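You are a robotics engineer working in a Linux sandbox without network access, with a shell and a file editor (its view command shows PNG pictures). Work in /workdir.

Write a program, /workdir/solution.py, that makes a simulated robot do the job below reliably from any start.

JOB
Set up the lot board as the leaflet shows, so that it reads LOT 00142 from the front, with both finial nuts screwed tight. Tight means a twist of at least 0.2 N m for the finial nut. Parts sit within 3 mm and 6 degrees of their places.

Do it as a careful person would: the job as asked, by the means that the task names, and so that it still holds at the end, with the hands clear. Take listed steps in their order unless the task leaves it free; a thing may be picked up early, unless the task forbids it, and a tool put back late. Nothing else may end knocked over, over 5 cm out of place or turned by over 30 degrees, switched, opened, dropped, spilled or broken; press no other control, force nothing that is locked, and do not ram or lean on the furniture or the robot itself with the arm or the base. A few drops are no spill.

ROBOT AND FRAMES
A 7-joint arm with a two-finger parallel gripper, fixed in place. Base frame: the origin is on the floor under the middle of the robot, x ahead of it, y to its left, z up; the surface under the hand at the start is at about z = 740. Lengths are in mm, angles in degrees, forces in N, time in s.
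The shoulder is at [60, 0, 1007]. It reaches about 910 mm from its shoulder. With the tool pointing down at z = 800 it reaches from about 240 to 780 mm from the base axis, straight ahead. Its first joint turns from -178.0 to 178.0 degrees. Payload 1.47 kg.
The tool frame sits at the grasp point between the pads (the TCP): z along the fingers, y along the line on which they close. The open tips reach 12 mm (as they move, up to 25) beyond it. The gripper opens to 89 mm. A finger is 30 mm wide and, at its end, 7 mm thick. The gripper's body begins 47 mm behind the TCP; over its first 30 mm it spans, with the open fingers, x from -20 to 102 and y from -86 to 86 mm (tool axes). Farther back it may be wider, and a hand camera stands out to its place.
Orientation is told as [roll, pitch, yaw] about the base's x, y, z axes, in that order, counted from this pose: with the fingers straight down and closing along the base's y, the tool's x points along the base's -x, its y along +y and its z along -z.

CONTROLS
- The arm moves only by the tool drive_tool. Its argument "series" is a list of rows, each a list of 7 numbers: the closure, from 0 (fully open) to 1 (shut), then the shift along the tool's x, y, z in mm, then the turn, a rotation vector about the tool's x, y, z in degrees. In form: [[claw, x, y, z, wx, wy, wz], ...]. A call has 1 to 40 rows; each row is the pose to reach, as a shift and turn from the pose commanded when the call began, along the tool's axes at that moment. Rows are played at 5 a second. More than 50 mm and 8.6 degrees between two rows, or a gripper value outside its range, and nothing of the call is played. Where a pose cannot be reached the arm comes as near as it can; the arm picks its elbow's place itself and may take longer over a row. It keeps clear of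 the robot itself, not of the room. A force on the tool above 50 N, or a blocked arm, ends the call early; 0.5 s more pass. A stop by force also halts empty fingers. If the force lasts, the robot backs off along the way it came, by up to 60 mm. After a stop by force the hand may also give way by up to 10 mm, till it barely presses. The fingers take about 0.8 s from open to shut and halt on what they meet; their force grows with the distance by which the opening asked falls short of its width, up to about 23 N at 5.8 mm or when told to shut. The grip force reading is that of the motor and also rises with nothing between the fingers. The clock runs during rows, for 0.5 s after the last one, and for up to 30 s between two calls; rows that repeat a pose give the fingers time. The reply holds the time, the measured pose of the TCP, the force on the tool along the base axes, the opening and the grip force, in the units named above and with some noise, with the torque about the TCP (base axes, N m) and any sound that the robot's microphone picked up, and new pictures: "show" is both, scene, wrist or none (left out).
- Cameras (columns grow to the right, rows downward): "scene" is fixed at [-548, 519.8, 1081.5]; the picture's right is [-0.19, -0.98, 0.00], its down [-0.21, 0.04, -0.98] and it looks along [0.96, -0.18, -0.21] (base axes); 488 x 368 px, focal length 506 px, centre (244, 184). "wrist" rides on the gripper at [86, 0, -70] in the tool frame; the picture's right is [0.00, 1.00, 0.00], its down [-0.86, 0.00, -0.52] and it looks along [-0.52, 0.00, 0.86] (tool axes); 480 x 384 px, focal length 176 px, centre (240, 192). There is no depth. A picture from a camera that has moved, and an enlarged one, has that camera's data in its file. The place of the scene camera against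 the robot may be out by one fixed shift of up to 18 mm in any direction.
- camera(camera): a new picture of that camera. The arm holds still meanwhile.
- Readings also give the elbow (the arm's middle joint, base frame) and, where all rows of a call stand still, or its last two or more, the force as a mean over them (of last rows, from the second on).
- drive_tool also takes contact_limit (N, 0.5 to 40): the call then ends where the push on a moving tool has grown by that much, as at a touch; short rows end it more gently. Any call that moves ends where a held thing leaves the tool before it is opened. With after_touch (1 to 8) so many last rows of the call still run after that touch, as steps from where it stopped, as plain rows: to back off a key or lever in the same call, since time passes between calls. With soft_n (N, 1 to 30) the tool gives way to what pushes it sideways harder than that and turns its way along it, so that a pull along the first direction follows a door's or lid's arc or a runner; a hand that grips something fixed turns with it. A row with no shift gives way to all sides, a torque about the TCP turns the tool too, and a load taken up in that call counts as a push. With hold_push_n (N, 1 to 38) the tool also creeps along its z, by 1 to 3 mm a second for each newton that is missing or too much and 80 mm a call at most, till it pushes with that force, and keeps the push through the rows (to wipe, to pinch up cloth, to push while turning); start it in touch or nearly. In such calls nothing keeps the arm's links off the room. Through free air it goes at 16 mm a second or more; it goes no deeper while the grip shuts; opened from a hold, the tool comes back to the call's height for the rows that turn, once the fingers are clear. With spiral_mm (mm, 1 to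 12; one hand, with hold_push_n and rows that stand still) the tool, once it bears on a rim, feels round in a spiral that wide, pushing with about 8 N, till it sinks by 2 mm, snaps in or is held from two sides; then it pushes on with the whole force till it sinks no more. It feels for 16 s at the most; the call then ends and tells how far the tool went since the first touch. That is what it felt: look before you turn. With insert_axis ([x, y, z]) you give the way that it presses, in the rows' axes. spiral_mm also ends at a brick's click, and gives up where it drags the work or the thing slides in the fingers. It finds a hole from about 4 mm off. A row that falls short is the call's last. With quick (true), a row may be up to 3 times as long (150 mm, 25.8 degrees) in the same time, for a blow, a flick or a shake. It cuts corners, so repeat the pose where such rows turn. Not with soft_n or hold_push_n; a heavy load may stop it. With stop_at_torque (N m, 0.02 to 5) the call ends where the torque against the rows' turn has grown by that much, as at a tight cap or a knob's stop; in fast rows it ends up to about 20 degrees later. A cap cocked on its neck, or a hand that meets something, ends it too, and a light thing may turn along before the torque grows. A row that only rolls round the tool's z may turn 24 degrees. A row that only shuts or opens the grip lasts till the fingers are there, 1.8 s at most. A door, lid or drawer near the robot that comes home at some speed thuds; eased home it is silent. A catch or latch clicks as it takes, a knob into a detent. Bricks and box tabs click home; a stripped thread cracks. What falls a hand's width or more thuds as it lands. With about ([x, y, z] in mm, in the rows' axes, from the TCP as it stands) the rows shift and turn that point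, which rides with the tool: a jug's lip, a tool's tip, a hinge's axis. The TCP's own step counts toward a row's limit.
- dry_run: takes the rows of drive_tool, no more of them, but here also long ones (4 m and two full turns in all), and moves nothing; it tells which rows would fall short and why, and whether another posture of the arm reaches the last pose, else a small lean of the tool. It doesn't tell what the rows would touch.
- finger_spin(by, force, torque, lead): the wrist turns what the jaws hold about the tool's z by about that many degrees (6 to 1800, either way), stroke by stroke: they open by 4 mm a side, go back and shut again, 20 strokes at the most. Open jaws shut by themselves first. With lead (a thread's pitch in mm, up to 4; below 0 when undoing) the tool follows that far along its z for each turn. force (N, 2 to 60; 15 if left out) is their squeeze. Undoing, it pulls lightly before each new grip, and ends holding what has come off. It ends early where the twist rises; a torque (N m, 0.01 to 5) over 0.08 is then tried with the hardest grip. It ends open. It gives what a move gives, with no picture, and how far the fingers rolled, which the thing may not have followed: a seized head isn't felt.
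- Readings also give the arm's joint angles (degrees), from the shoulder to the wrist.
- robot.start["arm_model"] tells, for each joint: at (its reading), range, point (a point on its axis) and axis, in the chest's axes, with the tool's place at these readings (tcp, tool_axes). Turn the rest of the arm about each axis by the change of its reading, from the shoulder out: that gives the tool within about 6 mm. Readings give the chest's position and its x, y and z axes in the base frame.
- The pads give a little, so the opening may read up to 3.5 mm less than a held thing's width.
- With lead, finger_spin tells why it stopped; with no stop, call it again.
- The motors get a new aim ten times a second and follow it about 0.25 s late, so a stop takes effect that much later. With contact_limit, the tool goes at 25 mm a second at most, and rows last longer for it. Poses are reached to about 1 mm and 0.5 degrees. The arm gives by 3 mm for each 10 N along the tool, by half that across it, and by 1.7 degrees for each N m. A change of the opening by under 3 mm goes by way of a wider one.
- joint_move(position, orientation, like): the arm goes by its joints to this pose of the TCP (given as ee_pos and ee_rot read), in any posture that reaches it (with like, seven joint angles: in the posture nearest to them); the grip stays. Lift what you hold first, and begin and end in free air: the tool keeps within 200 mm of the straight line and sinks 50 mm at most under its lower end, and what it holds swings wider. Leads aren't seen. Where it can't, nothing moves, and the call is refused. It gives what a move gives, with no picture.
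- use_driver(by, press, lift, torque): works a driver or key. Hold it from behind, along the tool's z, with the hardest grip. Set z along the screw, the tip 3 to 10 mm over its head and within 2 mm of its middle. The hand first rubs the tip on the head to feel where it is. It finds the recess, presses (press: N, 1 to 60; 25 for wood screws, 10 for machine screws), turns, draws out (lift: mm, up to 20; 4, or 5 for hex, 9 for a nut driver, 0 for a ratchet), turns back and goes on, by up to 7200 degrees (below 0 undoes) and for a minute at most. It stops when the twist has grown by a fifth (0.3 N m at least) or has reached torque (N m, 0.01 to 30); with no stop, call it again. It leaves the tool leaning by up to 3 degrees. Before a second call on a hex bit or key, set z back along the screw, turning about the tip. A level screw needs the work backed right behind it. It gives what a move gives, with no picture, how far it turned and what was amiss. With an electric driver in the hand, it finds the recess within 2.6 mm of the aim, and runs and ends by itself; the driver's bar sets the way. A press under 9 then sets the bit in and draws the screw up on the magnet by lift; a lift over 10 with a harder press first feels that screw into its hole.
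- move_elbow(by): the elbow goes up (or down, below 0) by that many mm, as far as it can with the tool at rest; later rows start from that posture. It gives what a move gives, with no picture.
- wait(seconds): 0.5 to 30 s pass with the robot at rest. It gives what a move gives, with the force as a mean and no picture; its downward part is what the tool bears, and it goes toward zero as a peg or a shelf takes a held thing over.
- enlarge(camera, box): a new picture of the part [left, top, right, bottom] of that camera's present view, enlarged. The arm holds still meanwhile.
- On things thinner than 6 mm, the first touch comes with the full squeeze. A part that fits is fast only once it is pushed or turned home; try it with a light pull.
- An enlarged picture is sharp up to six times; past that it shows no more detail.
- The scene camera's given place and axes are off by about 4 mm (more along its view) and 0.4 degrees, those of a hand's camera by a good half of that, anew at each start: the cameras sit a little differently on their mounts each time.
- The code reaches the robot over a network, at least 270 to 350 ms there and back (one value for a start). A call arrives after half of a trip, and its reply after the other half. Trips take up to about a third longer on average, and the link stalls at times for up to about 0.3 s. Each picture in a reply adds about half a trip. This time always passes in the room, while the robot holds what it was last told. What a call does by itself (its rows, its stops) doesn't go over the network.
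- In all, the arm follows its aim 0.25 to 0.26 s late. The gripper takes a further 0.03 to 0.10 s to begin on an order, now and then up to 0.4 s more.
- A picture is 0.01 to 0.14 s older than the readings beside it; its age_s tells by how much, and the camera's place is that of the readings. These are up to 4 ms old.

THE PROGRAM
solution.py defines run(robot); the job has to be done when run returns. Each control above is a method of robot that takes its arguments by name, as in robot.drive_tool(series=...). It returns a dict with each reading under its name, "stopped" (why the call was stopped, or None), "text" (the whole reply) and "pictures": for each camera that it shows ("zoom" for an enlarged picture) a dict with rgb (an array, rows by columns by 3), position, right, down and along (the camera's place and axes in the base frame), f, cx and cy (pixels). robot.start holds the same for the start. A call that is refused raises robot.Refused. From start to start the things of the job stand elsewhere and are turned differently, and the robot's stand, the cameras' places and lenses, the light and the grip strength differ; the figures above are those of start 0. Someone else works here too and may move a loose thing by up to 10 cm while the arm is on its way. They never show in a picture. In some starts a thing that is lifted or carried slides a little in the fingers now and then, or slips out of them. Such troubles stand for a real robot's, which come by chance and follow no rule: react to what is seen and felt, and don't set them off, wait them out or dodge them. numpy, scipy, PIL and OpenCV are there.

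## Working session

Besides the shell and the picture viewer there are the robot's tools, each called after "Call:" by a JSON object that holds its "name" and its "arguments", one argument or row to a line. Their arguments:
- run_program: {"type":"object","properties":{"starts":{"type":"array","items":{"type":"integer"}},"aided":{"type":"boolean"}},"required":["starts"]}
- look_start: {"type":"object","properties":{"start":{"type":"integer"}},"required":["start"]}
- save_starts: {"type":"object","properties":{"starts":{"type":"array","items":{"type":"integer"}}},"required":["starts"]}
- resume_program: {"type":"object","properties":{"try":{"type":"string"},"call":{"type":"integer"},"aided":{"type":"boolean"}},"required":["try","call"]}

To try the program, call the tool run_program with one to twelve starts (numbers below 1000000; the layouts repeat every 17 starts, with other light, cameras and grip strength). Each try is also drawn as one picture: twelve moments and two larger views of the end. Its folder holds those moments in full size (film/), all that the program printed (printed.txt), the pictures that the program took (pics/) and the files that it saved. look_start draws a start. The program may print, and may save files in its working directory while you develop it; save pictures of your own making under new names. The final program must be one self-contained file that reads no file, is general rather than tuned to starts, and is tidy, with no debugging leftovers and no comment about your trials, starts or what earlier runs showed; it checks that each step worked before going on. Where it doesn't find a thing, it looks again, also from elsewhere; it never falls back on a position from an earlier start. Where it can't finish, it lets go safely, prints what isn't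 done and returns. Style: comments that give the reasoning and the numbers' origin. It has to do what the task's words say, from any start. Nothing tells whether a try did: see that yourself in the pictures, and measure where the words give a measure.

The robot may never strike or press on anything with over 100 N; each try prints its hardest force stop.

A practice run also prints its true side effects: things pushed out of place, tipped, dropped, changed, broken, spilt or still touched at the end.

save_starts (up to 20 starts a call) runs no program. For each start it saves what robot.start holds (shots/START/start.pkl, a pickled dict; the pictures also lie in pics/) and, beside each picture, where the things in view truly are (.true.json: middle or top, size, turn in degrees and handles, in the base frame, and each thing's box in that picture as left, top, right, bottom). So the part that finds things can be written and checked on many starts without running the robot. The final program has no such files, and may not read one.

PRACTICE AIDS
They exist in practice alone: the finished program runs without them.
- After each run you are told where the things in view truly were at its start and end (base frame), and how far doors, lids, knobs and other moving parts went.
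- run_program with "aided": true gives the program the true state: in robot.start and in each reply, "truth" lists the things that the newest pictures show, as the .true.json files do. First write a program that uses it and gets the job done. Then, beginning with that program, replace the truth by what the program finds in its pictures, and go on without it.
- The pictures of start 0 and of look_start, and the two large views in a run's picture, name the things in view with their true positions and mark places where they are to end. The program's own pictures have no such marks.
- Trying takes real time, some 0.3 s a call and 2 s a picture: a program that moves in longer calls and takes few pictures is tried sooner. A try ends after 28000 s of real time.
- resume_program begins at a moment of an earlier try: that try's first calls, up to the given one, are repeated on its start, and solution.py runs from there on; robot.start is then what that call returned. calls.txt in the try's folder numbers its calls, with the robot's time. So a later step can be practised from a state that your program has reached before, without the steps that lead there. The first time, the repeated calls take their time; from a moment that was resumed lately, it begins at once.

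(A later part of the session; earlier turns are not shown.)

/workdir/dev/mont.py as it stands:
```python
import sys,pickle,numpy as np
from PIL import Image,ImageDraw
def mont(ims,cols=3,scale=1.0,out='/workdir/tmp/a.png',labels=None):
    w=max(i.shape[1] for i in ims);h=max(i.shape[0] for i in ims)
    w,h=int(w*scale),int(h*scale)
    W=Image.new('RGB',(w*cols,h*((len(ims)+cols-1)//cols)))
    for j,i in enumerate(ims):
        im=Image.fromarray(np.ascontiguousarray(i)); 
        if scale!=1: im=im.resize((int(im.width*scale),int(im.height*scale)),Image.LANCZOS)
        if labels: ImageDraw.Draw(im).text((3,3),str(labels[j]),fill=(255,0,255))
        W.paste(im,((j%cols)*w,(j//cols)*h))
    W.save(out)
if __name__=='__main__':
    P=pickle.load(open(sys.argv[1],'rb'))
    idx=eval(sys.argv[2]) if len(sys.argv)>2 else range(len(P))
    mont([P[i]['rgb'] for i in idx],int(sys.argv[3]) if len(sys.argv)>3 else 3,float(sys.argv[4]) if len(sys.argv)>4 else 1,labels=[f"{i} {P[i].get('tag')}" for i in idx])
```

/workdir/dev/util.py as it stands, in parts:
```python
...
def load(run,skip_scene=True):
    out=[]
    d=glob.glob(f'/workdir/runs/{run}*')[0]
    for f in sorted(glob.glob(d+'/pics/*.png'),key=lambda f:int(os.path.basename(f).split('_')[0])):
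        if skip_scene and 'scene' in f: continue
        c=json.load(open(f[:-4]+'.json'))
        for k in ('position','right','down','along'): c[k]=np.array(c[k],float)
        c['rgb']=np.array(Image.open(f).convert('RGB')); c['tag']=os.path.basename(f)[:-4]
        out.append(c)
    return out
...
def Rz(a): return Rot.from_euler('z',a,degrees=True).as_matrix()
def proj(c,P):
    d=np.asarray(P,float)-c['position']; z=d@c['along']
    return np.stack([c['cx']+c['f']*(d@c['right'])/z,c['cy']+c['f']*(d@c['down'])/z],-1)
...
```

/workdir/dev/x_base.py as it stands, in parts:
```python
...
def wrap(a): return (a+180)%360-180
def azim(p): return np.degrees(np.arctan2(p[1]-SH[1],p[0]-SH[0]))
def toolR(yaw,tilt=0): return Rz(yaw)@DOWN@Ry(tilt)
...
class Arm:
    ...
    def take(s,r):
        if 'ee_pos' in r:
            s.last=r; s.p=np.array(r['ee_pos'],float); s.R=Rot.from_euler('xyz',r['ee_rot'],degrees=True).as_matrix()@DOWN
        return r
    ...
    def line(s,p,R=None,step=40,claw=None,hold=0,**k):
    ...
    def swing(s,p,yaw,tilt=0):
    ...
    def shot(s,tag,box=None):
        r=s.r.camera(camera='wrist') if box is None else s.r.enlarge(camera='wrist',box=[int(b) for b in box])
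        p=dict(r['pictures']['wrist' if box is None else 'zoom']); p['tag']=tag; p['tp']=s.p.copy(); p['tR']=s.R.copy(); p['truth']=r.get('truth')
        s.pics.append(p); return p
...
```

Call:
{"name": "run_program", "arguments": {
  "starts": [0,1,2]
}}

```text
start 0: the program ran to its end; ended at 20 s after 12 calls; force stops 0; side effects: none; picture: runs/008_start0/film.png
truly, at the start (base frame, mm): lot board frame middle [366.0, 342.0, 809.0], turned -50.0 degrees; number zero tile middle [120.0, 545.0, 782.0], turned -60.0 degrees; number zero tile middle [678.0, 37.0, 782.0], turned -39.0 degrees; number one tile middle [547.0, 143.0, 782.0], turned -39.0 degrees; number four tile middle [92.0, 593.0, 782.0], turned -60.0 degrees; number two tile middle [591.0, 108.0, 782.0], turned -39.0 degrees; header bar middle [310.0, 187.0, 754.0], turned 137.0 degrees; finial nut middle [170.0, 348.0, 757.0], turned 166.0 degrees; finial nut middle [516.0, 51.0, 757.0], turned 148.0 degrees; number nine tile middle [634.0, 73.0, 782.0], turned -39.0 degrees; tile holder middle [613.0, 90.0, 752.0], turned -39.0 degrees; leaflet middle [610.0, 371.0, 873.0], turned -43.0 degrees
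truly, at the end (base frame, mm): lot board frame middle [366.0, 342.0, 809.0], turned -50.0 degrees; number zero tile middle [120.0, 545.0, 782.0], turned -60.0 degrees; number zero tile middle [678.0, 37.0, 782.0], turned -39.0 degrees; number one tile middle [547.0, 143.0, 782.0], turned -39.0 degrees; number four tile middle [92.0, 593.0, 782.0], turned -60.0 degrees; number two tile middle [591.0, 108.0, 782.0], turned -39.0 degrees; header bar middle [310.0, 187.0, 754.0], turned 137.0 degrees; finial nut middle [170.0, 348.0, 757.0], turned 166.0 degrees; finial nut middle [516.0, 51.0, 757.0], turned 148.0 degrees; number seven tile middle [149.0, 496.0, 782.0], turned -60.0 degrees
[31.0, -54.3, 13.8, 135.5, 18.9, 73.9, -17.5]

start 1: the program ran to its end; ended at 18 s after 12 calls; force stops 0; side effects: none; picture: runs/008_start1/film.png
truly, at the start (base frame, mm): lot board frame middle [386.0, 422.0, 809.0], turned 157.0 degrees; number zero tile middle [161.0, 600.0, 782.0], turned -7.0 degrees; number zero tile middle [671.0, 118.0, 782.0], turned -73.0 degrees; number one tile middle [623.0, 279.0, 782.0], turned -73.0 degrees; number four tile middle [106.0, 607.0, 782.0], turned -7.0 degrees; number two tile middle [639.0, 225.0, 782.0], turned -73.0 degrees; header bar middle [390.0, 121.0, 754.0], turned -47.0 degrees; finial nut middle [148.0, 450.0, 757.0], turned 75.0 degrees; finial nut middle [447.0, 188.0, 757.0], turned 158.0 degrees; number seven tile middle [217.0, 593.0, 782.0], turned -7.0 degrees; tile holder middle [161.0, 600.0, 752.0], turned -7.0 degrees; leaflet middle [511.0, 636.0, 873.0], turned -45.0 degrees
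truly, at the end (base frame, mm): lot board frame middle [386.0, 422.0, 809.0], turned 157.0 degrees; number zero tile middle [161.0, 600.0, 782.0], turned -7.0 degrees; number zero tile middle [671.0, 118.0, 782.0], turned -73.0 degrees; number one tile middle [623.0, 279.0, 782.0], turned -73.0 degrees; number four tile middle [106.0, 607.0, 782.0], turned -7.0 degrees; number two tile middle [639.0, 225.0, 782.0], turned -73.0 degrees; header bar middle [390.0, 121.0, 754.0], turned -47.0 degrees; finial nut middle [148.0, 450.0, 757.0], turned 75.0 degrees; finial nut middle [447.0, 188.0, 757.0], turned 158.0 degrees
[40.4, -53.8, -12.7, 135.2, -17.2, 73.2, 16.3]

start 2: the program ran to its end; ended at 16 s after 12 calls; force stops 0; side effects: none; picture: runs/008_start2/film.png
truly, at the start (base frame, mm): lot board frame middle [370.0, 277.0, 809.0], turned 66.0 degrees; number zero tile middle [225.0, 536.0, 782.0], turned -33.0 degrees; number zero tile middle [621.0, 56.0, 782.0], turned -43.0 degrees; number one tile middle [498.0, 170.0, 782.0], turned -43.0 degrees; number four tile middle [178.0, 567.0, 782.0], turned -33.0 degrees; number two tile middle [539.0, 132.0, 782.0], turned -43.0 degrees; header bar middle [521.0, -50.0, 754.0], turned -39.0 degrees; finial nut middle [205.0, 443.0, 757.0], turned -106.0 degrees; finial nut middle [487.0, 78.0, 757.0], turned 55.0 degrees; number seven tile middle [272.0, 506.0, 782.0], turned -33.0 degrees; tile holder middle [225.0, 536.0, 752.0], turned -33.0 degrees
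truly, at the end (base frame, mm): lot board frame middle [370.0, 277.0, 809.0], turned 66.0 degrees; number zero tile middle [225.0, 536.0, 782.0], turned -33.0 degrees; number zero tile middle [621.0, 56.0, 782.0], turned -43.0 degrees; number one tile middle [498.0, 170.0, 782.0], turned -43.0 degrees; number four tile middle [178.0, 567.0, 782.0], turned -33.0 degrees; number two tile middle [539.0, 132.0, 782.0], turned -43.0 degrees; header bar middle [521.0, -50.0, 754.0], turned -39.0 degrees; finial nut middle [205.0, 443.0, 757.0], turned -106.0 degrees; finial nut middle [487.0, 78.0, 757.0], turned 55.0 degrees; number nine tile middle [580.0, 94.0, 782.0], turned -43.0 degrees; tile holder middle [560.0, 113.0, 752.0], turned -43.0 degrees
[40.9, -54.0, -13.3, 135.4, -17.4, 73.3, 15.9]
```

```bash
cd /workdir/dev; python3 -c "
from util import *
ims=[]
for s in (0,1,2): ims+=[p['rgb'] for p in load(f'008_start{s}')[1:]]
mont(ims,scale=.9)
"
```

```text
(no output)
```

View /workdir/tmp/a.png

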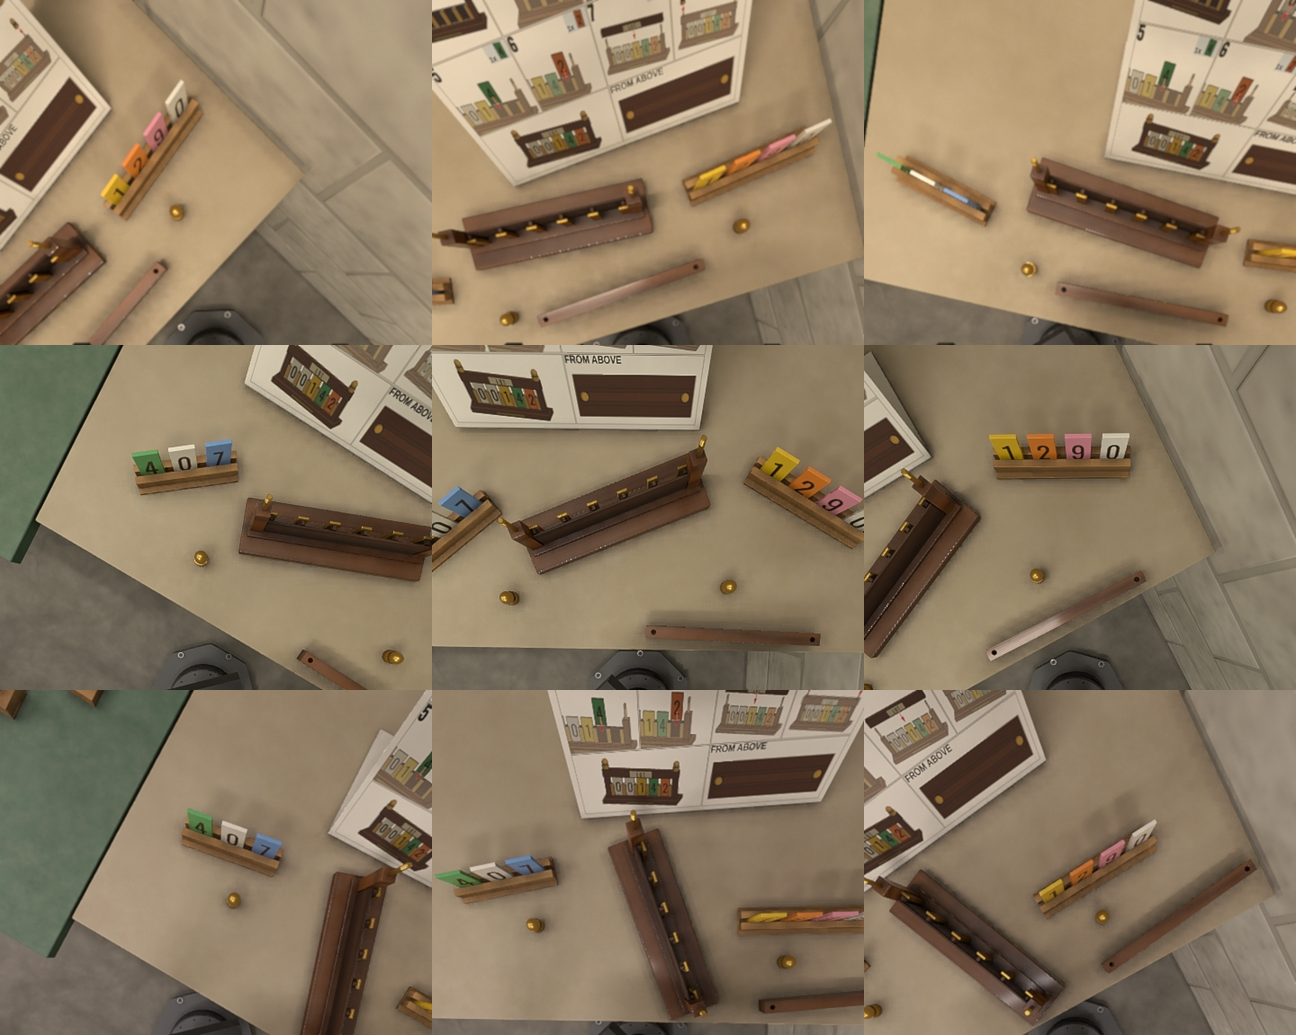

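```bash
cd /workdir
cat dev/x_base.py > solution.py; cat >> solution.py <<'EOF'
def run(robot):
    A=Arm(robot)
    A.line([A.p[0],A.p[1],1170])
    az0=azim(A.p)
    P=lambda a:np.array([60+300*np.cos(np.radians(a)),300*np.sin(np.radians(a)),1170])
    A.line(P(az0))
    r=A.take(robot.joint_move(position=list(P(az0)),orientation=[0,0,wrap(az0-180)],like=[az0,0,0,100,0,80,0]))
    m=45 if az0>-10 else -18
    for d in (-33,0,33):
        a=m+d*np.sign(m-az0)
        r=A.swing(P(a),a+180,22); A.line(P(a),toolR(a+180,22),hold=1)
        A.shot('s',[100,0,380,224])
EOF
```

```text
(no output)
```

Call:
{"name": "run_program", "arguments": {
  "starts": [20,21,22,23,24,25,26,27,28,30,32,33]
}}

```text
start 20: the program ran to its end; ended at 18 s after 12 calls; force stops 0; side effects: none; picture: runs/009_start20/film.png
truly, at the start (base frame, mm): lot board frame middle [356.0, 376.0, 809.0], turned -41.0 degrees; number zero tile middle [291.0, 623.0, 782.0], turned -49.0 degrees; number zero tile middle [657.0, 129.0, 782.0], turned -26.0 degrees; number one tile middle [505.0, 202.0, 782.0], turned -26.0 degrees; number four tile middle [255.0, 666.0, 782.0], turned -49.0 degrees; number two tile middle [556.0, 178.0, 782.0], turned -26.0 degrees; header bar middle [276.0, 279.0, 754.0], turned -52.0 degrees; finial nut middle [111.0, 414.0, 757.0], turned 115.0 degrees; finial nut middle [470.0, 90.0, 757.0], turned 137.0 degrees; leaflet middle [621.0, 475.0, 873.0], turned -27.0 degrees; number nine tile middle [606.0, 154.0, 782.0], turned -26.0 degrees; tile holder middle [581.0, 166.0, 752.0], turned -26.0 degrees; number seven tile middle [328.0, 581.0, 782.0], turned -49.0 degrees; tile holder middle [291.0, 623.0, 752.0], turned -49.0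 degrees
truly, at the end (base frame, mm): lot board frame middle [356.0, 376.0, 809.0], turned -41.0 degrees; number zero tile middle [291.0, 623.0, 782.0], turned -49.0 degrees; number zero tile middle [657.0, 129.0, 782.0], turned -26.0 degrees; number one tile middle [505.0, 202.0, 782.0], turned -26.0 degrees; number four tile middle [255.0, 666.0, 782.0], turned -49.0 degrees; number two tile middle [556.0, 178.0, 782.0], turned -26.0 degrees; header bar middle [276.0, 279.0, 754.0], turned -52.0 degrees; finial nut middle [111.0, 414.0, 757.0], turned 115.0 degrees; finial nut middle [470.0, 90.0, 757.0], turned 137.0 degrees

start 21: the program ran to its end; ended at 17 s after 12 calls; force stops 0; side effects: none; picture: runs/009_start21/film.png
truly, at the start (base frame, mm): lot board frame middle [465.0, 274.0, 809.0], turned -46.0 degrees; number zero tile middle [300.0, 553.0, 782.0], turned -56.0 degrees; number zero tile middle [754.0, -49.0, 782.0], turned -34.0 degrees; number one tile middle [615.0, 46.0, 782.0], turned -34.0 degrees; number four tile middle [269.0, 599.0, 782.0], turned -56.0 degrees; number two tile middle [662.0, 15.0, 782.0], turned -34.0 degrees; header bar middle [388.0, 155.0, 754.0], turned 153.0 degrees; finial nut middle [186.0, 375.0, 757.0], turned 150.0 degrees; finial nut middle [500.0, -49.0, 757.0], turned 170.0 degrees; number nine tile middle [708.0, -17.0, 782.0], turned -34.0 degrees; tile holder middle [685.0, -1.0, 752.0], turned -34.0 degrees; leaflet middle [589.0, 386.0, 873.0], turned -46.0 degrees
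truly, at the end (base frame, mm): lot board frame middle [465.0, 274.0, 809.0], turned -46.0 degrees; number zero tile middle [300.0, 553.0, 782.0], turned -56.0 degrees; number zero tile middle [754.0, -49.0, 782.0], turned -34.0 degrees; number one tile middle [615.0, 46.0, 782.0], turned -34.0 degrees; number four tile middle [269.0, 599.0, 782.0], turned -56.0 degrees; number two tile middle [662.0, 15.0, 782.0], turned -34.0 degrees; header bar middle [388.0, 155.0, 754.0], turned 153.0 degrees; finial nut middle [186.0, 375.0, 757.0], turned 150.0 degrees; finial nut middle [500.0, -49.0, 757.0], turned 170.0 degrees

start 22: the program ran to its end; ended at 17 s after 12 calls; force stops 0; side effects: none; picture: runs/009_start22/film.png
truly, at the start (base frame, mm): lot board frame middle [419.0, 316.0, 809.0], turned 141.0 degrees; number zero tile middle [206.0, 569.0, 782.0], turned -25.0 degrees; number zero tile middle [738.0, 41.0, 782.0], turned -35.0 degrees; number one tile middle [601.0, 139.0, 782.0], turned -35.0 degrees; number four tile middle [155.0, 592.0, 782.0], turned -25.0 degrees; number two tile middle [647.0, 106.0, 782.0], turned -35.0 degrees; header bar middle [544.0, 377.0, 754.0], turned -45.0 degrees; finial nut middle [347.0, 220.0, 757.0], turned -157.0 degrees; finial nut middle [479.0, 106.0, 757.0], turned -156.0 degrees; number nine tile middle [692.0, 74.0, 782.0], turned -35.0 degrees; tile holder middle [670.0, 90.0, 752.0], turned -35.0 degrees
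truly, at the end (base frame, mm): lot board frame middle [419.0, 316.0, 809.0], turned 141.0 degrees; number zero tile middle [206.0, 569.0, 782.0], turned -25.0 degrees; number zero tile middle [738.0, 41.0, 782.0], turned -35.0 degrees; number one tile middle [601.0, 139.0, 782.0], turned -35.0 degrees; number four tile middle [155.0, 592.0, 782.0], turned -25.0 degrees; number two tile middle [647.0, 106.0, 782.0], turned -35.0 degrees; header bar middle [544.0, 377.0, 754.0], turned -45.0 degrees; finial nut middle [347.0, 220.0, 757.0], turned -157.0 degrees; finial nut middle [479.0, 106.0, 757.0], turned -156.0 degrees

start 23: the program ran to its end; ended at 18 s after 12 calls; force stops 0; side effects: none; picture: runs/009_start23/film.png
truly, at the start (base frame, mm): lot board frame middle [427.0, -126.0, 809.0], turned -93.0 degrees; number zero tile middle [459.0, 162.0, 782.0], turned -72.0 degrees; number zero tile middle [479.0, -551.0, 782.0], turned -114.0 degrees; number one tile middle [548.0, -397.0, 782.0], turned -114.0 degrees; number four tile middle [442.0, 216.0, 782.0], turned -72.0 degrees; number two tile middle [525.0, -448.0, 782.0], turned -114.0 degrees; header bar middle [264.0, -286.0, 754.0], turned -98.0 degrees; finial nut middle [321.0, 51.0, 757.0], turned 93.0 degrees; finial nut middle [357.0, -402.0, 757.0], turned 60.0 degrees
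truly, at the end (base frame, mm): lot board frame middle [427.0, -126.0, 809.0], turned -93.0 degrees; number zero tile middle [459.0, 162.0, 782.0], turned -72.0 degrees; number zero tile middle [479.0, -551.0, 782.0], turned -114.0 degrees; number one tile middle [548.0, -397.0, 782.0], turned -114.0 degrees; number four tile middle [442.0, 216.0, 782.0], turned -72.0 degrees; number two tile middle [525.0, -448.0, 782.0], turned -114.0 degrees; header bar middle [264.0, -286.0, 754.0], turned -98.0 degrees; finial nut middle [321.0, 51.0, 757.0], turned 93.0 degrees; finial nut middle [357.0, -402.0, 757.0], turned 60.0 degrees; number seven tile middle [476.0, 109.0, 782.0], turned -72.0 degrees; tile holder middle [459.0, 162.0, 752.0], turned -72.0 degrees

start 24: the program ran to its end; ended at 17 s after 12 calls; force stops 0; side effects: none; picture: runs/009_start24/film.png
truly, at the start (base frame, mm): lot board frame middle [334.0, 440.0, 809.0], turned -58.0 degrees; number zero tile middle [65.0, 629.0, 782.0], turned -13.0 degrees; number zero tile middle [537.0, 93.0, 782.0], turned -55.0 degrees; number one tile middle [439.0, 229.0, 782.0], turned -55.0 degrees; number four tile middle [11.0, 642.0, 782.0], turned -13.0 degrees; number two tile middle [472.0, 184.0, 782.0], turned -55.0 degrees; header bar middle [207.0, 403.0, 754.0], turned 133.0 degrees; finial nut middle [-1.0, 466.0, 757.0], turned -65.0 degrees; finial nut middle [337.0, 221.0, 757.0], turned 43.0 degrees; number seven tile middle [120.0, 616.0, 782.0], turned -13.0 degrees; tile holder middle [65.0, 629.0, 752.0], turned -13.0 degrees
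truly, at the end (base frame, mm): lot board frame middle [334.0, 440.0, 809.0], turned -58.0 degrees; number zero tile middle [65.0, 629.0, 782.0], turned -13.0 degrees; number zero tile middle [537.0, 93.0, 782.0], turned -55.0 degrees; number one tile middle [439.0, 229.0, 782.0], turned -55.0 degrees; number four tile middle [11.0, 642.0, 782.0], turned -13.0 degrees; number two tile middle [472.0, 184.0, 782.0], turned -55.0 degrees; header bar middle [207.0, 403.0, 754.0], turned 133.0 degrees; finial nut middle [-1.0, 466.0, 757.0], turned -65.0 degrees; finial nut middle [337.0, 221.0, 757.0], turned 43.0 degrees; number nine tile middle [504.0, 138.0, 782.0], turned -55.0 degrees

start 25: the program ran to its end; ended at 18 s after 12 calls; force stops 0; side effects: none; picture: runs/009_start25/film.png
truly, at the start (base frame, mm): lot board frame middle [506.0, -123.0, 809.0], turned -89.0 degrees; number zero tile middle [469.0, 187.0, 782.0], turned -85.0 degrees; number zero tile middle [536.0, -525.0, 782.0], turned -69.0 degrees; number one tile middle [475.0, -369.0, 782.0], turned -69.0 degrees; number four tile middle [464.0, 243.0, 782.0], turned -85.0 degrees; number two tile middle [496.0, -421.0, 782.0], turned -69.0 degrees; header bar middle [383.0, -63.0, 754.0], turned 96.0 degrees; finial nut middle [329.0, 124.0, 757.0], turned -179.0 degrees; finial nut middle [290.0, -249.0, 757.0], turned -173.0 degrees; number seven tile middle [474.0, 131.0, 782.0], turned -85.0 degrees; leaflet middle [742.0, -140.0, 873.0], turned -73.0 degrees; tile holder middle [469.0, 187.0, 752.0], turned -85.0 degrees
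truly, at the end (base frame, mm): lot board frame middle [506.0, -123.0, 809.0], turned -89.0 degrees; number zero tile middle [469.0, 187.0, 782.0], turned -85.0 degrees; number zero tile middle [536.0, -525.0, 782.0], turned -69.0 degrees; number one tile middle [475.0, -369.0, 782.0], turned -69.0 degrees; number four tile middle [464.0, 243.0, 782.0], turned -85.0 degrees; number two tile middle [496.0, -421.0, 782.0], turned -69.0 degrees; header bar middle [383.0, -63.0, 754.0], turned 96.0 degrees; finial nut middle [329.0, 124.0, 757.0], turned -179.0 degrees; finial nut middle [290.0, -249.0, 757.0], turned -173.0 degrees; number seven tile middle [474.0, 131.0, 782.0], turned -85.0 degrees; tile holder middle [469.0, 187.0, 752.0], turned -85.0 degrees

start 26: the program ran to its end; ended at 17 s after 12 calls; force stops 0; side effects: none; picture: runs/009_start26/film.png
truly, at the start (base frame, mm): lot board frame middle [457.0, 414.0, 809.0], turned -41.0 degrees; number zero tile middle [193.0, 584.0, 782.0], turned -42.0 degrees; number zero tile middle [694.0, 100.0, 782.0], turned -64.0 degrees; number one tile middle [620.0, 251.0, 782.0], turned -64.0 degrees; number four tile middle [151.0, 622.0, 782.0], turned -42.0 degrees; number two tile middle [645.0, 200.0, 782.0], turned -64.0 degrees; header bar middle [341.0, 268.0, 754.0], turned -39.0 degrees; finial nut middle [246.0, 442.0, 757.0], turned 154.0 degrees; finial nut middle [489.0, 113.0, 757.0], turned 61.0 degrees; number nine tile middle [670.0, 150.0, 782.0], turned -64.0 degrees; tile holder middle [657.0, 175.0, 752.0], turned -64.0 degrees
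truly, at the end (base frame, mm): lot board frame middle [457.0, 414.0, 809.0], turned -41.0 degrees; number zero tile middle [193.0, 584.0, 782.0], turned -42.0 degrees; number zero tile middle [694.0, 100.0, 782.0], turned -64.0 degrees; number one tile middle [620.0, 251.0, 782.0], turned -64.0 degrees; number four tile middle [151.0, 622.0, 782.0], turned -42.0 degrees; number two tile middle [645.0, 200.0, 782.0], turned -64.0 degrees; header bar middle [341.0, 268.0, 754.0], turned -39.0 degrees; finial nut middle [246.0, 442.0, 757.0], turned 154.0 degrees; finial nut middle [489.0, 113.0, 757.0], turned 61.0 degrees

start 27: the program ran to its end; ended at 18 s after 12 calls; force stops 0; side effects: none; picture: runs/009_start27/film.png
truly, at the start (base frame, mm): lot board frame middle [345.0, 434.0, 809.0], turned -61.0 degrees; number zero tile middle [110.0, 660.0, 782.0], turned -69.0 degrees; number zero tile middle [631.0, 111.0, 782.0], turned -68.0 degrees; number one tile middle [569.0, 267.0, 782.0], turned -68.0 degrees; number four tile middle [90.0, 713.0, 782.0], turned -69.0 degrees; number two tile middle [590.0, 215.0, 782.0], turned -68.0 degrees; header bar middle [247.0, 329.0, 754.0], turned 138.0 degrees; finial nut middle [87.0, 539.0, 757.0], turned -12.0 degrees; finial nut middle [437.0, 167.0, 757.0], turned 157.0 degrees; number seven tile middle [130.0, 608.0, 782.0], turned -69.0 degrees; tile holder middle [110.0, 660.0, 752.0], turned -69.0 degrees
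truly, at the end (base frame, mm): lot board frame middle [345.0, 434.0, 809.0], turned -61.0 degrees; number zero tile middle [110.0, 660.0, 782.0], turned -69.0 degrees; number zero tile middle [631.0, 111.0, 782.0], turned -68.0 degrees; number one tile middle [569.0, 267.0, 782.0], turned -68.0 degrees; number four tile middle [90.0, 713.0, 782.0], turned -69.0 degrees; number two tile middle [590.0, 215.0, 782.0], turned -68.0 degrees; header bar middle [247.0, 329.0, 754.0], turned 138.0 degrees; finial nut middle [87.0, 539.0, 757.0], turned -12.0 degrees; finial nut middle [437.0, 167.0, 757.0], turned 157.0 degrees

start 28: the program ran to its end; ended at 17 s after 12 calls; force stops 0; side effects: none; picture: runs/009_start28/film.png
truly, at the start (base frame, mm): lot board frame middle [370.0, 463.0, 809.0], turned -51.0 degrees; number zero tile middle [94.0, 663.0, 782.0], turned -29.0 degrees; number zero tile middle [662.0, 171.0, 782.0], turned -39.0 degrees; number one tile middle [532.0, 278.0, 782.0], turned -39.0 degrees; number four tile middle [45.0, 690.0, 782.0], turned -29.0 degrees; number two tile middle [575.0, 242.0, 782.0], turned -39.0 degrees; header bar middle [283.0, 366.0, 754.0], turned 125.0 degrees; finial nut middle [149.0, 387.0, 757.0], turned 91.0 degrees; finial nut middle [379.0, 169.0, 757.0], turned -154.0 degrees; number seven tile middle [143.0, 636.0, 782.0], turned -29.0 degrees; tile holder middle [94.0, 663.0, 752.0], turned -29.0 degrees
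truly, at the end (base frame, mm): lot board frame middle [370.0, 463.0, 809.0], turned -51.0 degrees; number zero tile middle [94.0, 663.0, 782.0], turned -29.0 degrees; number zero tile middle [662.0, 171.0, 782.0], turned -39.0 degrees; number one tile middle [532.0, 278.0, 782.0], turned -39.0 degrees; number four tile middle [45.0, 690.0, 782.0], turned -29.0 degrees; number two tile middle [575.0, 242.0, 782.0], turned -39.0 degrees; header bar middle [283.0, 366.0, 754.0], turned 125.0 degrees; finial nut middle [149.0, 387.0, 757.0], turned 91.0 degrees; finial nut middle [379.0, 169.0, 757.0], turned -154.0 degrees

start 30: the program ran to its end; ended at 18 s after 12 calls; force stops 0; side effects: none; picture: runs/009_start30/film.png
truly, at the start (base frame, mm): lot board frame middle [444.0, 278.0, 809.0], turned 147.0 degrees; number zero tile middle [270.0, 548.0, 782.0], turned -33.0 degrees; number zero tile middle [711.0, -67.0, 782.0], turned -64.0 degrees; number one tile middle [636.0, 83.0, 782.0], turned -64.0 degrees; number four tile middle [223.0, 579.0, 782.0], turned -33.0 degrees; number two tile middle [661.0, 33.0, 782.0], turned -64.0 degrees; header bar middle [370.0, 119.0, 754.0], turned -40.0 degrees; finial nut middle [193.0, 320.0, 757.0], turned -129.0 degrees; finial nut middle [513.0, -41.0, 757.0], turned 109.0 degrees; number nine tile middle [686.0, -17.0, 782.0], turned -64.0 degrees; tile holder middle [674.0, 8.0, 752.0], turned -64.0 degrees
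truly, at the end (base frame, mm): lot board frame middle [444.0, 278.0, 809.0], turned 147.0 degrees; number zero tile middle [270.0, 548.0, 782.0], turned -33.0 degrees; number zero tile middle [711.0, -67.0, 782.0], turned -64.0 degrees; number one tile middle [636.0, 83.0, 782.0], turned -64.0 degrees; number four tile middle [223.0, 579.0, 782.0], turned -33.0 degrees; number two tile middle [661.0, 33.0, 782.0], turned -64.0 degrees; header bar middle [370.0, 119.0, 754.0], turned -40.0 degrees; finial nut middle [193.0, 320.0, 757.0], turned -129.0 degrees; finial nut middle [513.0, -41.0, 757.0], turned 109.0 degrees

start 32: the program ran to its end; ended at 19 s after 12 calls; force stops 0; side effects: none; picture: runs/009_start32/film.png
truly, at the start (base frame, mm): lot board frame middle [440.0, 326.0, 809.0], turned -36.0 degrees; number zero tile middle [179.0, 481.0, 782.0], turned -28.0 degrees; number zero tile middle [727.0, -2.0, 782.0], turned -37.0 degrees; number one tile middle [593.0, 100.0, 782.0], turned -37.0 degrees; number four tile middle [129.0, 507.0, 782.0], turned -28.0 degrees; number two tile middle [637.0, 66.0, 782.0], turned -37.0 degrees; header bar middle [334.0, 209.0, 754.0], turned -62.0 degrees; finial nut middle [138.0, 321.0, 757.0], turned 149.0 degrees; finial nut middle [447.0, 31.0, 757.0], turned 165.0 degrees; leaflet middle [649.0, 455.0, 873.0], turned -58.0 degrees; number seven tile middle [229.0, 455.0, 782.0], turned -28.0 degrees; tile holder middle [179.0, 481.0, 752.0], turned -28.0 degrees; tile holder middle [660.0, 49.0, 752.0], turned -37.0 degrees; number nine tile middle [682.0, 32.0, 782.0], turned -37.0 degrees
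truly, at the end (base frame, mm): lot board frame middle [440.0, 326.0, 809.0], turned -36.0 degrees; number zero tile middle [179.0, 481.0, 782.0], turned -28.0 degrees; number zero tile middle [727.0, -2.0, 782.0], turned -37.0 degrees; number one tile middle [593.0, 100.0, 782.0], turned -37.0 degrees; number four tile middle [129.0, 507.0, 782.0], turned -28.0 degrees; number two tile middle [637.0, 66.0, 782.0], turned -37.0 degrees; header bar middle [334.0, 209.0, 754.0], turned -62.0 degrees; finial nut middle [138.0, 321.0, 757.0], turned 149.0 degrees; finial nut middle [447.0, 31.0, 757.0], turned 165.0 degrees; number seven tile middle [229.0, 455.0, 782.0], turned -28.0 degrees

start 33: the program ran to its end; ended at 19 s after 12 calls; force stops 0; side effects: none; picture: runs/009_start33/film.png
truly, at the start (base frame, mm): lot board frame middle [355.0, 469.0, 809.0], turned 132.0 degrees; number zero tile middle [172.0, 674.0, 782.0], turned -53.0 degrees; number zero tile middle [703.0, 216.0, 782.0], turned -15.0 degrees; number one tile middle [541.0, 260.0, 782.0], turned -15.0 degrees; number four tile middle [139.0, 719.0, 782.0], turned -53.0 degrees; number two tile middle [595.0, 245.0, 782.0], turned -15.0 degrees; header bar middle [267.0, 367.0, 754.0], turned -48.0 degrees; finial nut middle [97.0, 528.0, 757.0], turned 120.0 degrees; finial nut middle [482.0, 304.0, 757.0], turned 135.0 degrees; number nine tile middle [649.0, 231.0, 782.0], turned -15.0 degrees; tile holder middle [622.0, 238.0, 752.0], turned -15.0 degrees; leaflet middle [576.0, 679.0, 873.0], turned -61.0 degrees
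truly, at the end (base frame, mm): lot board frame middle [355.0, 469.0, 809.0], turned 132.0 degrees; number zero tile middle [172.0, 674.0, 782.0], turned -53.0 degrees; number zero tile middle [703.0, 216.0, 782.0], turned -15.0 degrees; number one tile middle [541.0, 260.0, 782.0], turned -15.0 degrees; number four tile middle [139.0, 719.0, 782.0], turned -53.0 degrees; number two tile middle [595.0, 245.0, 782.0], turned -15.0 degrees; header bar middle [267.0, 367.0, 754.0], turned -48.0 degrees; finial nut middle [97.0, 528.0, 757.0], turned 120.0 degrees; finial nut middle [482.0, 304.0, 757.0], turned 135.0 degrees
```

```bash
cd /workdir/dev; cat >> util.py <<'EOF'
def truth(start):
    T={}
    for c in ('scene','wrist'):
        for t in json.load(open(f'/workdir/shots/{start%17}/pics/000_{c}.true.json'))['things']:
            T[(t['name'],tuple(t['centre']))]=t
    out={}
    for t in T.values(): out.setdefault(t['name'].replace('number ','').replace(' tile','').replace('lot board ','').replace('finial ','').replace(' bar',''),[]).append((np.array(t['centre']),t['yaw']))
    return out
SURV=[(s,f'008_start{s}/') for s in (0,1,2)]+[(s,f'009_start{s}/') for s in (20,21,22,23,24,25,26,27,28,30,32,33)]
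EOF
sed -i "s#d=glob.glob(f'/workdir/runs/{run}\*')\[0\]#d=(glob.glob(f'/workdir/runs/{run}') or glob.glob(f'/workdir/runs/{run}*'))[0]#" util.py
cat > f1.py <<'EOF'
from util import *
def logc(rgb):
    l=np.log(cv2.GaussianBlur(rgb.astype(np.float32),(0,0),.7)+8)
    return np.stack([l.mean(2),l[...,0]-l[...,1],l[...,1]-l[...,2]],-1)
rows={}
for s,run in SURV:
    T=truth(s);V=load(run)[1:]
    S={}
    def add(k,c,F,P):
        uv=proj(c,np.atleast_2d(P)); ok=(uv>2).all(1)&(uv<[478,382]).all(1)
        if ok.any(): S.setdefault(k,[]).append(F[uv[ok,1].astype(int),uv[ok,0].astype(int)])
    tabs=[]
    for c in V:
        F=logc(c['rgb'])
        P=np.array([n[0]+[40*np.cos(a),40*np.sin(a),-17] for n in T['nut'] for a in range(12)])
        uv=proj(c,P); ok=(uv>2).all(1)&(uv<[478,382]).all(1)
        if not ok.any(): continue
        t=np.median(F[uv[ok,1].astype(int),uv[ok,0].astype(int)],0);tabs.append(t);F=F-t
        L=lambda o,P:np.array([*o[0][:2],740])+np.array(P,float)@Rz(o[1]).T
        add('base',c,F,L(T['frame'][0],[(x,y,14) for x in range(-150,151,20) for y in(-38,38)]))
        add('head',c,F,L(T['header'][0],[(x,0,28) for x in range(-120,121,10)]))
        add('rail',c,F,L(T['two'][0],[(x,-10,24) for x in range(-70,71,10)]))
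        for n in T['nut']: add('nut',c,F,[n[0]+[x,y,5] for x in(-5,0,5) for y in(-5,0,5)])
        for k in('zero','one','two','four','seven','nine'):
            for o in T.get(k,[]): add(k,c,F,L(o,[(x,0,74) for x in range(-12,13,4)]))
        for o in T.get('leaflet',[]): add('leaf',c,F,L(o,[(x,-96+.454*6,.891*6) for x in range(-200,200,20)]))
    print(s,np.round(tabs,2).tolist())
    for k,v in S.items(): rows.setdefault(k,[]).append(np.vstack(v))
np.set_printoptions(precision=2,suppress=True)
for k,v in rows.items():
    m=np.array([np.median(x,0) for x in v]);a=np.vstack(v)
    print(k,'medians',m.min(0),m.max(0),'all',*np.percentile(a,[5,50,95],0))
EOF
python3 f1.py
```

```text
0 [[5.079999923706055, 0.1599999964237213, 0.27000001072883606], [5.010000228881836, 0.1599999964237213, 0.25999999046325684], [5.039999961853027, 0.15000000596046448, 0.25999999046325684]]
1 [[4.940000057220459, 0.10999999940395355, 0.23999999463558197], [4.940000057220459, 0.10999999940395355, 0.23999999463558197], [4.909999847412109, 0.10999999940395355, 0.23999999463558197]]
2 [[4.909999847412109, 0.12999999523162842, 0.1899999976158142], [4.769999980926514, 0.14000000059604645, 0.1899999976158142], [4.800000190734863, 0.14000000059604645, 0.1899999976158142]]
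20 [[4.96999979019165, 0.11999999731779099, 0.23000000417232513], [4.989999771118164, 0.11999999731779099, 0.23000000417232513], [4.989999771118164, 0.11999999731779099, 0.2199999988079071]]
21 [[5.130000114440918, 0.14000000059604645, 0.1899999976158142], [5.179999828338623, 0.14000000059604645, 0.18000000715255737], [5.239999771118164, 0.14000000059604645, 0.18000000715255737]]
22 [[4.980000019073486, 0.1599999964237213, 0.27000001072883606], [4.989999771118164, 0.1599999964237213, 0.2800000011920929], [4.980000019073486, 0.1599999964237213, 0.2800000011920929]]
23 [[4.929999828338623, 0.07000000029802322, 0.1899999976158142], [4.880000114440918, 0.07000000029802322, 0.18000000715255737], [4.679999828338623, 0.07999999821186066, 0.1899999976158142]]
24 [[5.03000020980835, 0.14000000059604645, 0.25999999046325684], [5.010000228881836, 0.14000000059604645, 0.25999999046325684], [5.03000020980835, 0.15000000596046448, 0.25999999046325684]]
25 [[5.159999847412109, 0.09000000357627869, 0.15000000596046448], [5.090000152587891, 0.09000000357627869, 0.15000000596046448], [5.130000114440918, 0.09000000357627869, 0.15000000596046448]]
26 [[4.829999923706055, 0.11999999731779099, 0.25999999046325684], [4.849999904632568, 0.11999999731779099, 0.25], [4.78000020980835, 0.11999999731779099, 0.25999999046325684]]
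27 [[4.980000019073486, 0.14000000059604645, 0.25], [4.940000057220459, 0.14000000059604645, 0.25], [4.929999828338623, 0.14000000059604645, 0.25999999046325684]]
28 [[5.019999980926514, 0.10000000149011612, 0.2199999988079071], [5.0, 0.09000000357627869, 0.23000000417232513], [5.019999980926514, 0.10000000149011612, 0.23000000417232513]]
30 [[5.03000020980835, 0.12999999523162842, 0.1899999976158142], [4.960000038146973, 0.12999999523162842, 0.1899999976158142], [4.949999809265137, 0.12999999523162842, 0.18000000715255737]]
32 [[5.03000020980835, 0.10000000149011612, 0.20999999344348907], [5.03000020980835, 0.10000000149011612, 0.20000000298023224], [5.010000228881836, 0.10000000149011612, 0.20000000298023224]]
33 [[4.880000114440918, 0.14000000059604645, 0.27000001072883606], [5.079999923706055, 0.12999999523162842, 0.25999999046325684], [5.099999904632568, 0.12999999523162842, 0.25999999046325684]]
base medians [-0.77  0.15 -0.  ] [-0.46  0.21  0.08] all [-0.93  0.11 -0.06] [-0.6   0.18  0.03] [-0.36  0.25  0.14]
head medians [-0.61  0.12 -0.05] [-0.3   0.25  0.12] all [-0.71  0.01 -0.12] [-0.45  0.18  0.01] [0.13 0.26 0.14]
rail medians [-0.57  0.17  0.21] [-0.32  0.2   0.26] all [-0.6   0.16  0.17] [-0.39  0.18  0.24] [-0.28  0.21  0.29]
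nut medians [-0.63  0.14  0.55] [-0.35  0.19  0.69] all [-0.73  0.05  0.34] [-0.52  0.17  0.62] [0.13 0.21 0.76]
zero medians [ 0.06 -0.12 -0.13] [ 0.47 -0.04 -0.06] all [ 0.05 -0.12 -0.12] [ 0.32 -0.06 -0.1 ] [ 0.5  -0.04 -0.06]
one medians [-0.39  0.07  0.58] [0.   0.13 1.23] all [-0.4   0.07  0.56] [-0.1   0.09  0.86] [0.02 0.12 1.19]
two medians [-0.49  0.31  0.33] [-0.12  0.44  0.7 ] all [-0.48  0.29  0.3 ] [-0.19  0.37  0.5 ] [-0.08  0.43  0.72]
nine medians [ 0.    0.23 -0.27] [ 0.15  0.3  -0.19] all [-0.11  0.24 -0.27] [ 0.08  0.29 -0.23] [ 0.16  0.33 -0.19]
leaf medians [-0.17 -0.06 -0.11] [ 0.27 -0.03 -0.06] all [-0.24 -0.06 -0.11] [ 0.09 -0.05 -0.1 ] [ 0.31 -0.02 -0.05]
four medians [-0.34 -0.53  0.19] [ 0.04 -0.33  0.31] all [-0.33 -0.52  0.18] [-0.09 -0.44  0.22] [ 0.11 -0.35  0.3 ]
seven medians [-0.12 -0.33 -0.41] [ 0.17 -0.26 -0.35] all [-0.13 -0.33 -0.41] [ 0.1  -0.29 -0.38] [ 0.2  -0.23 -0.34]
```

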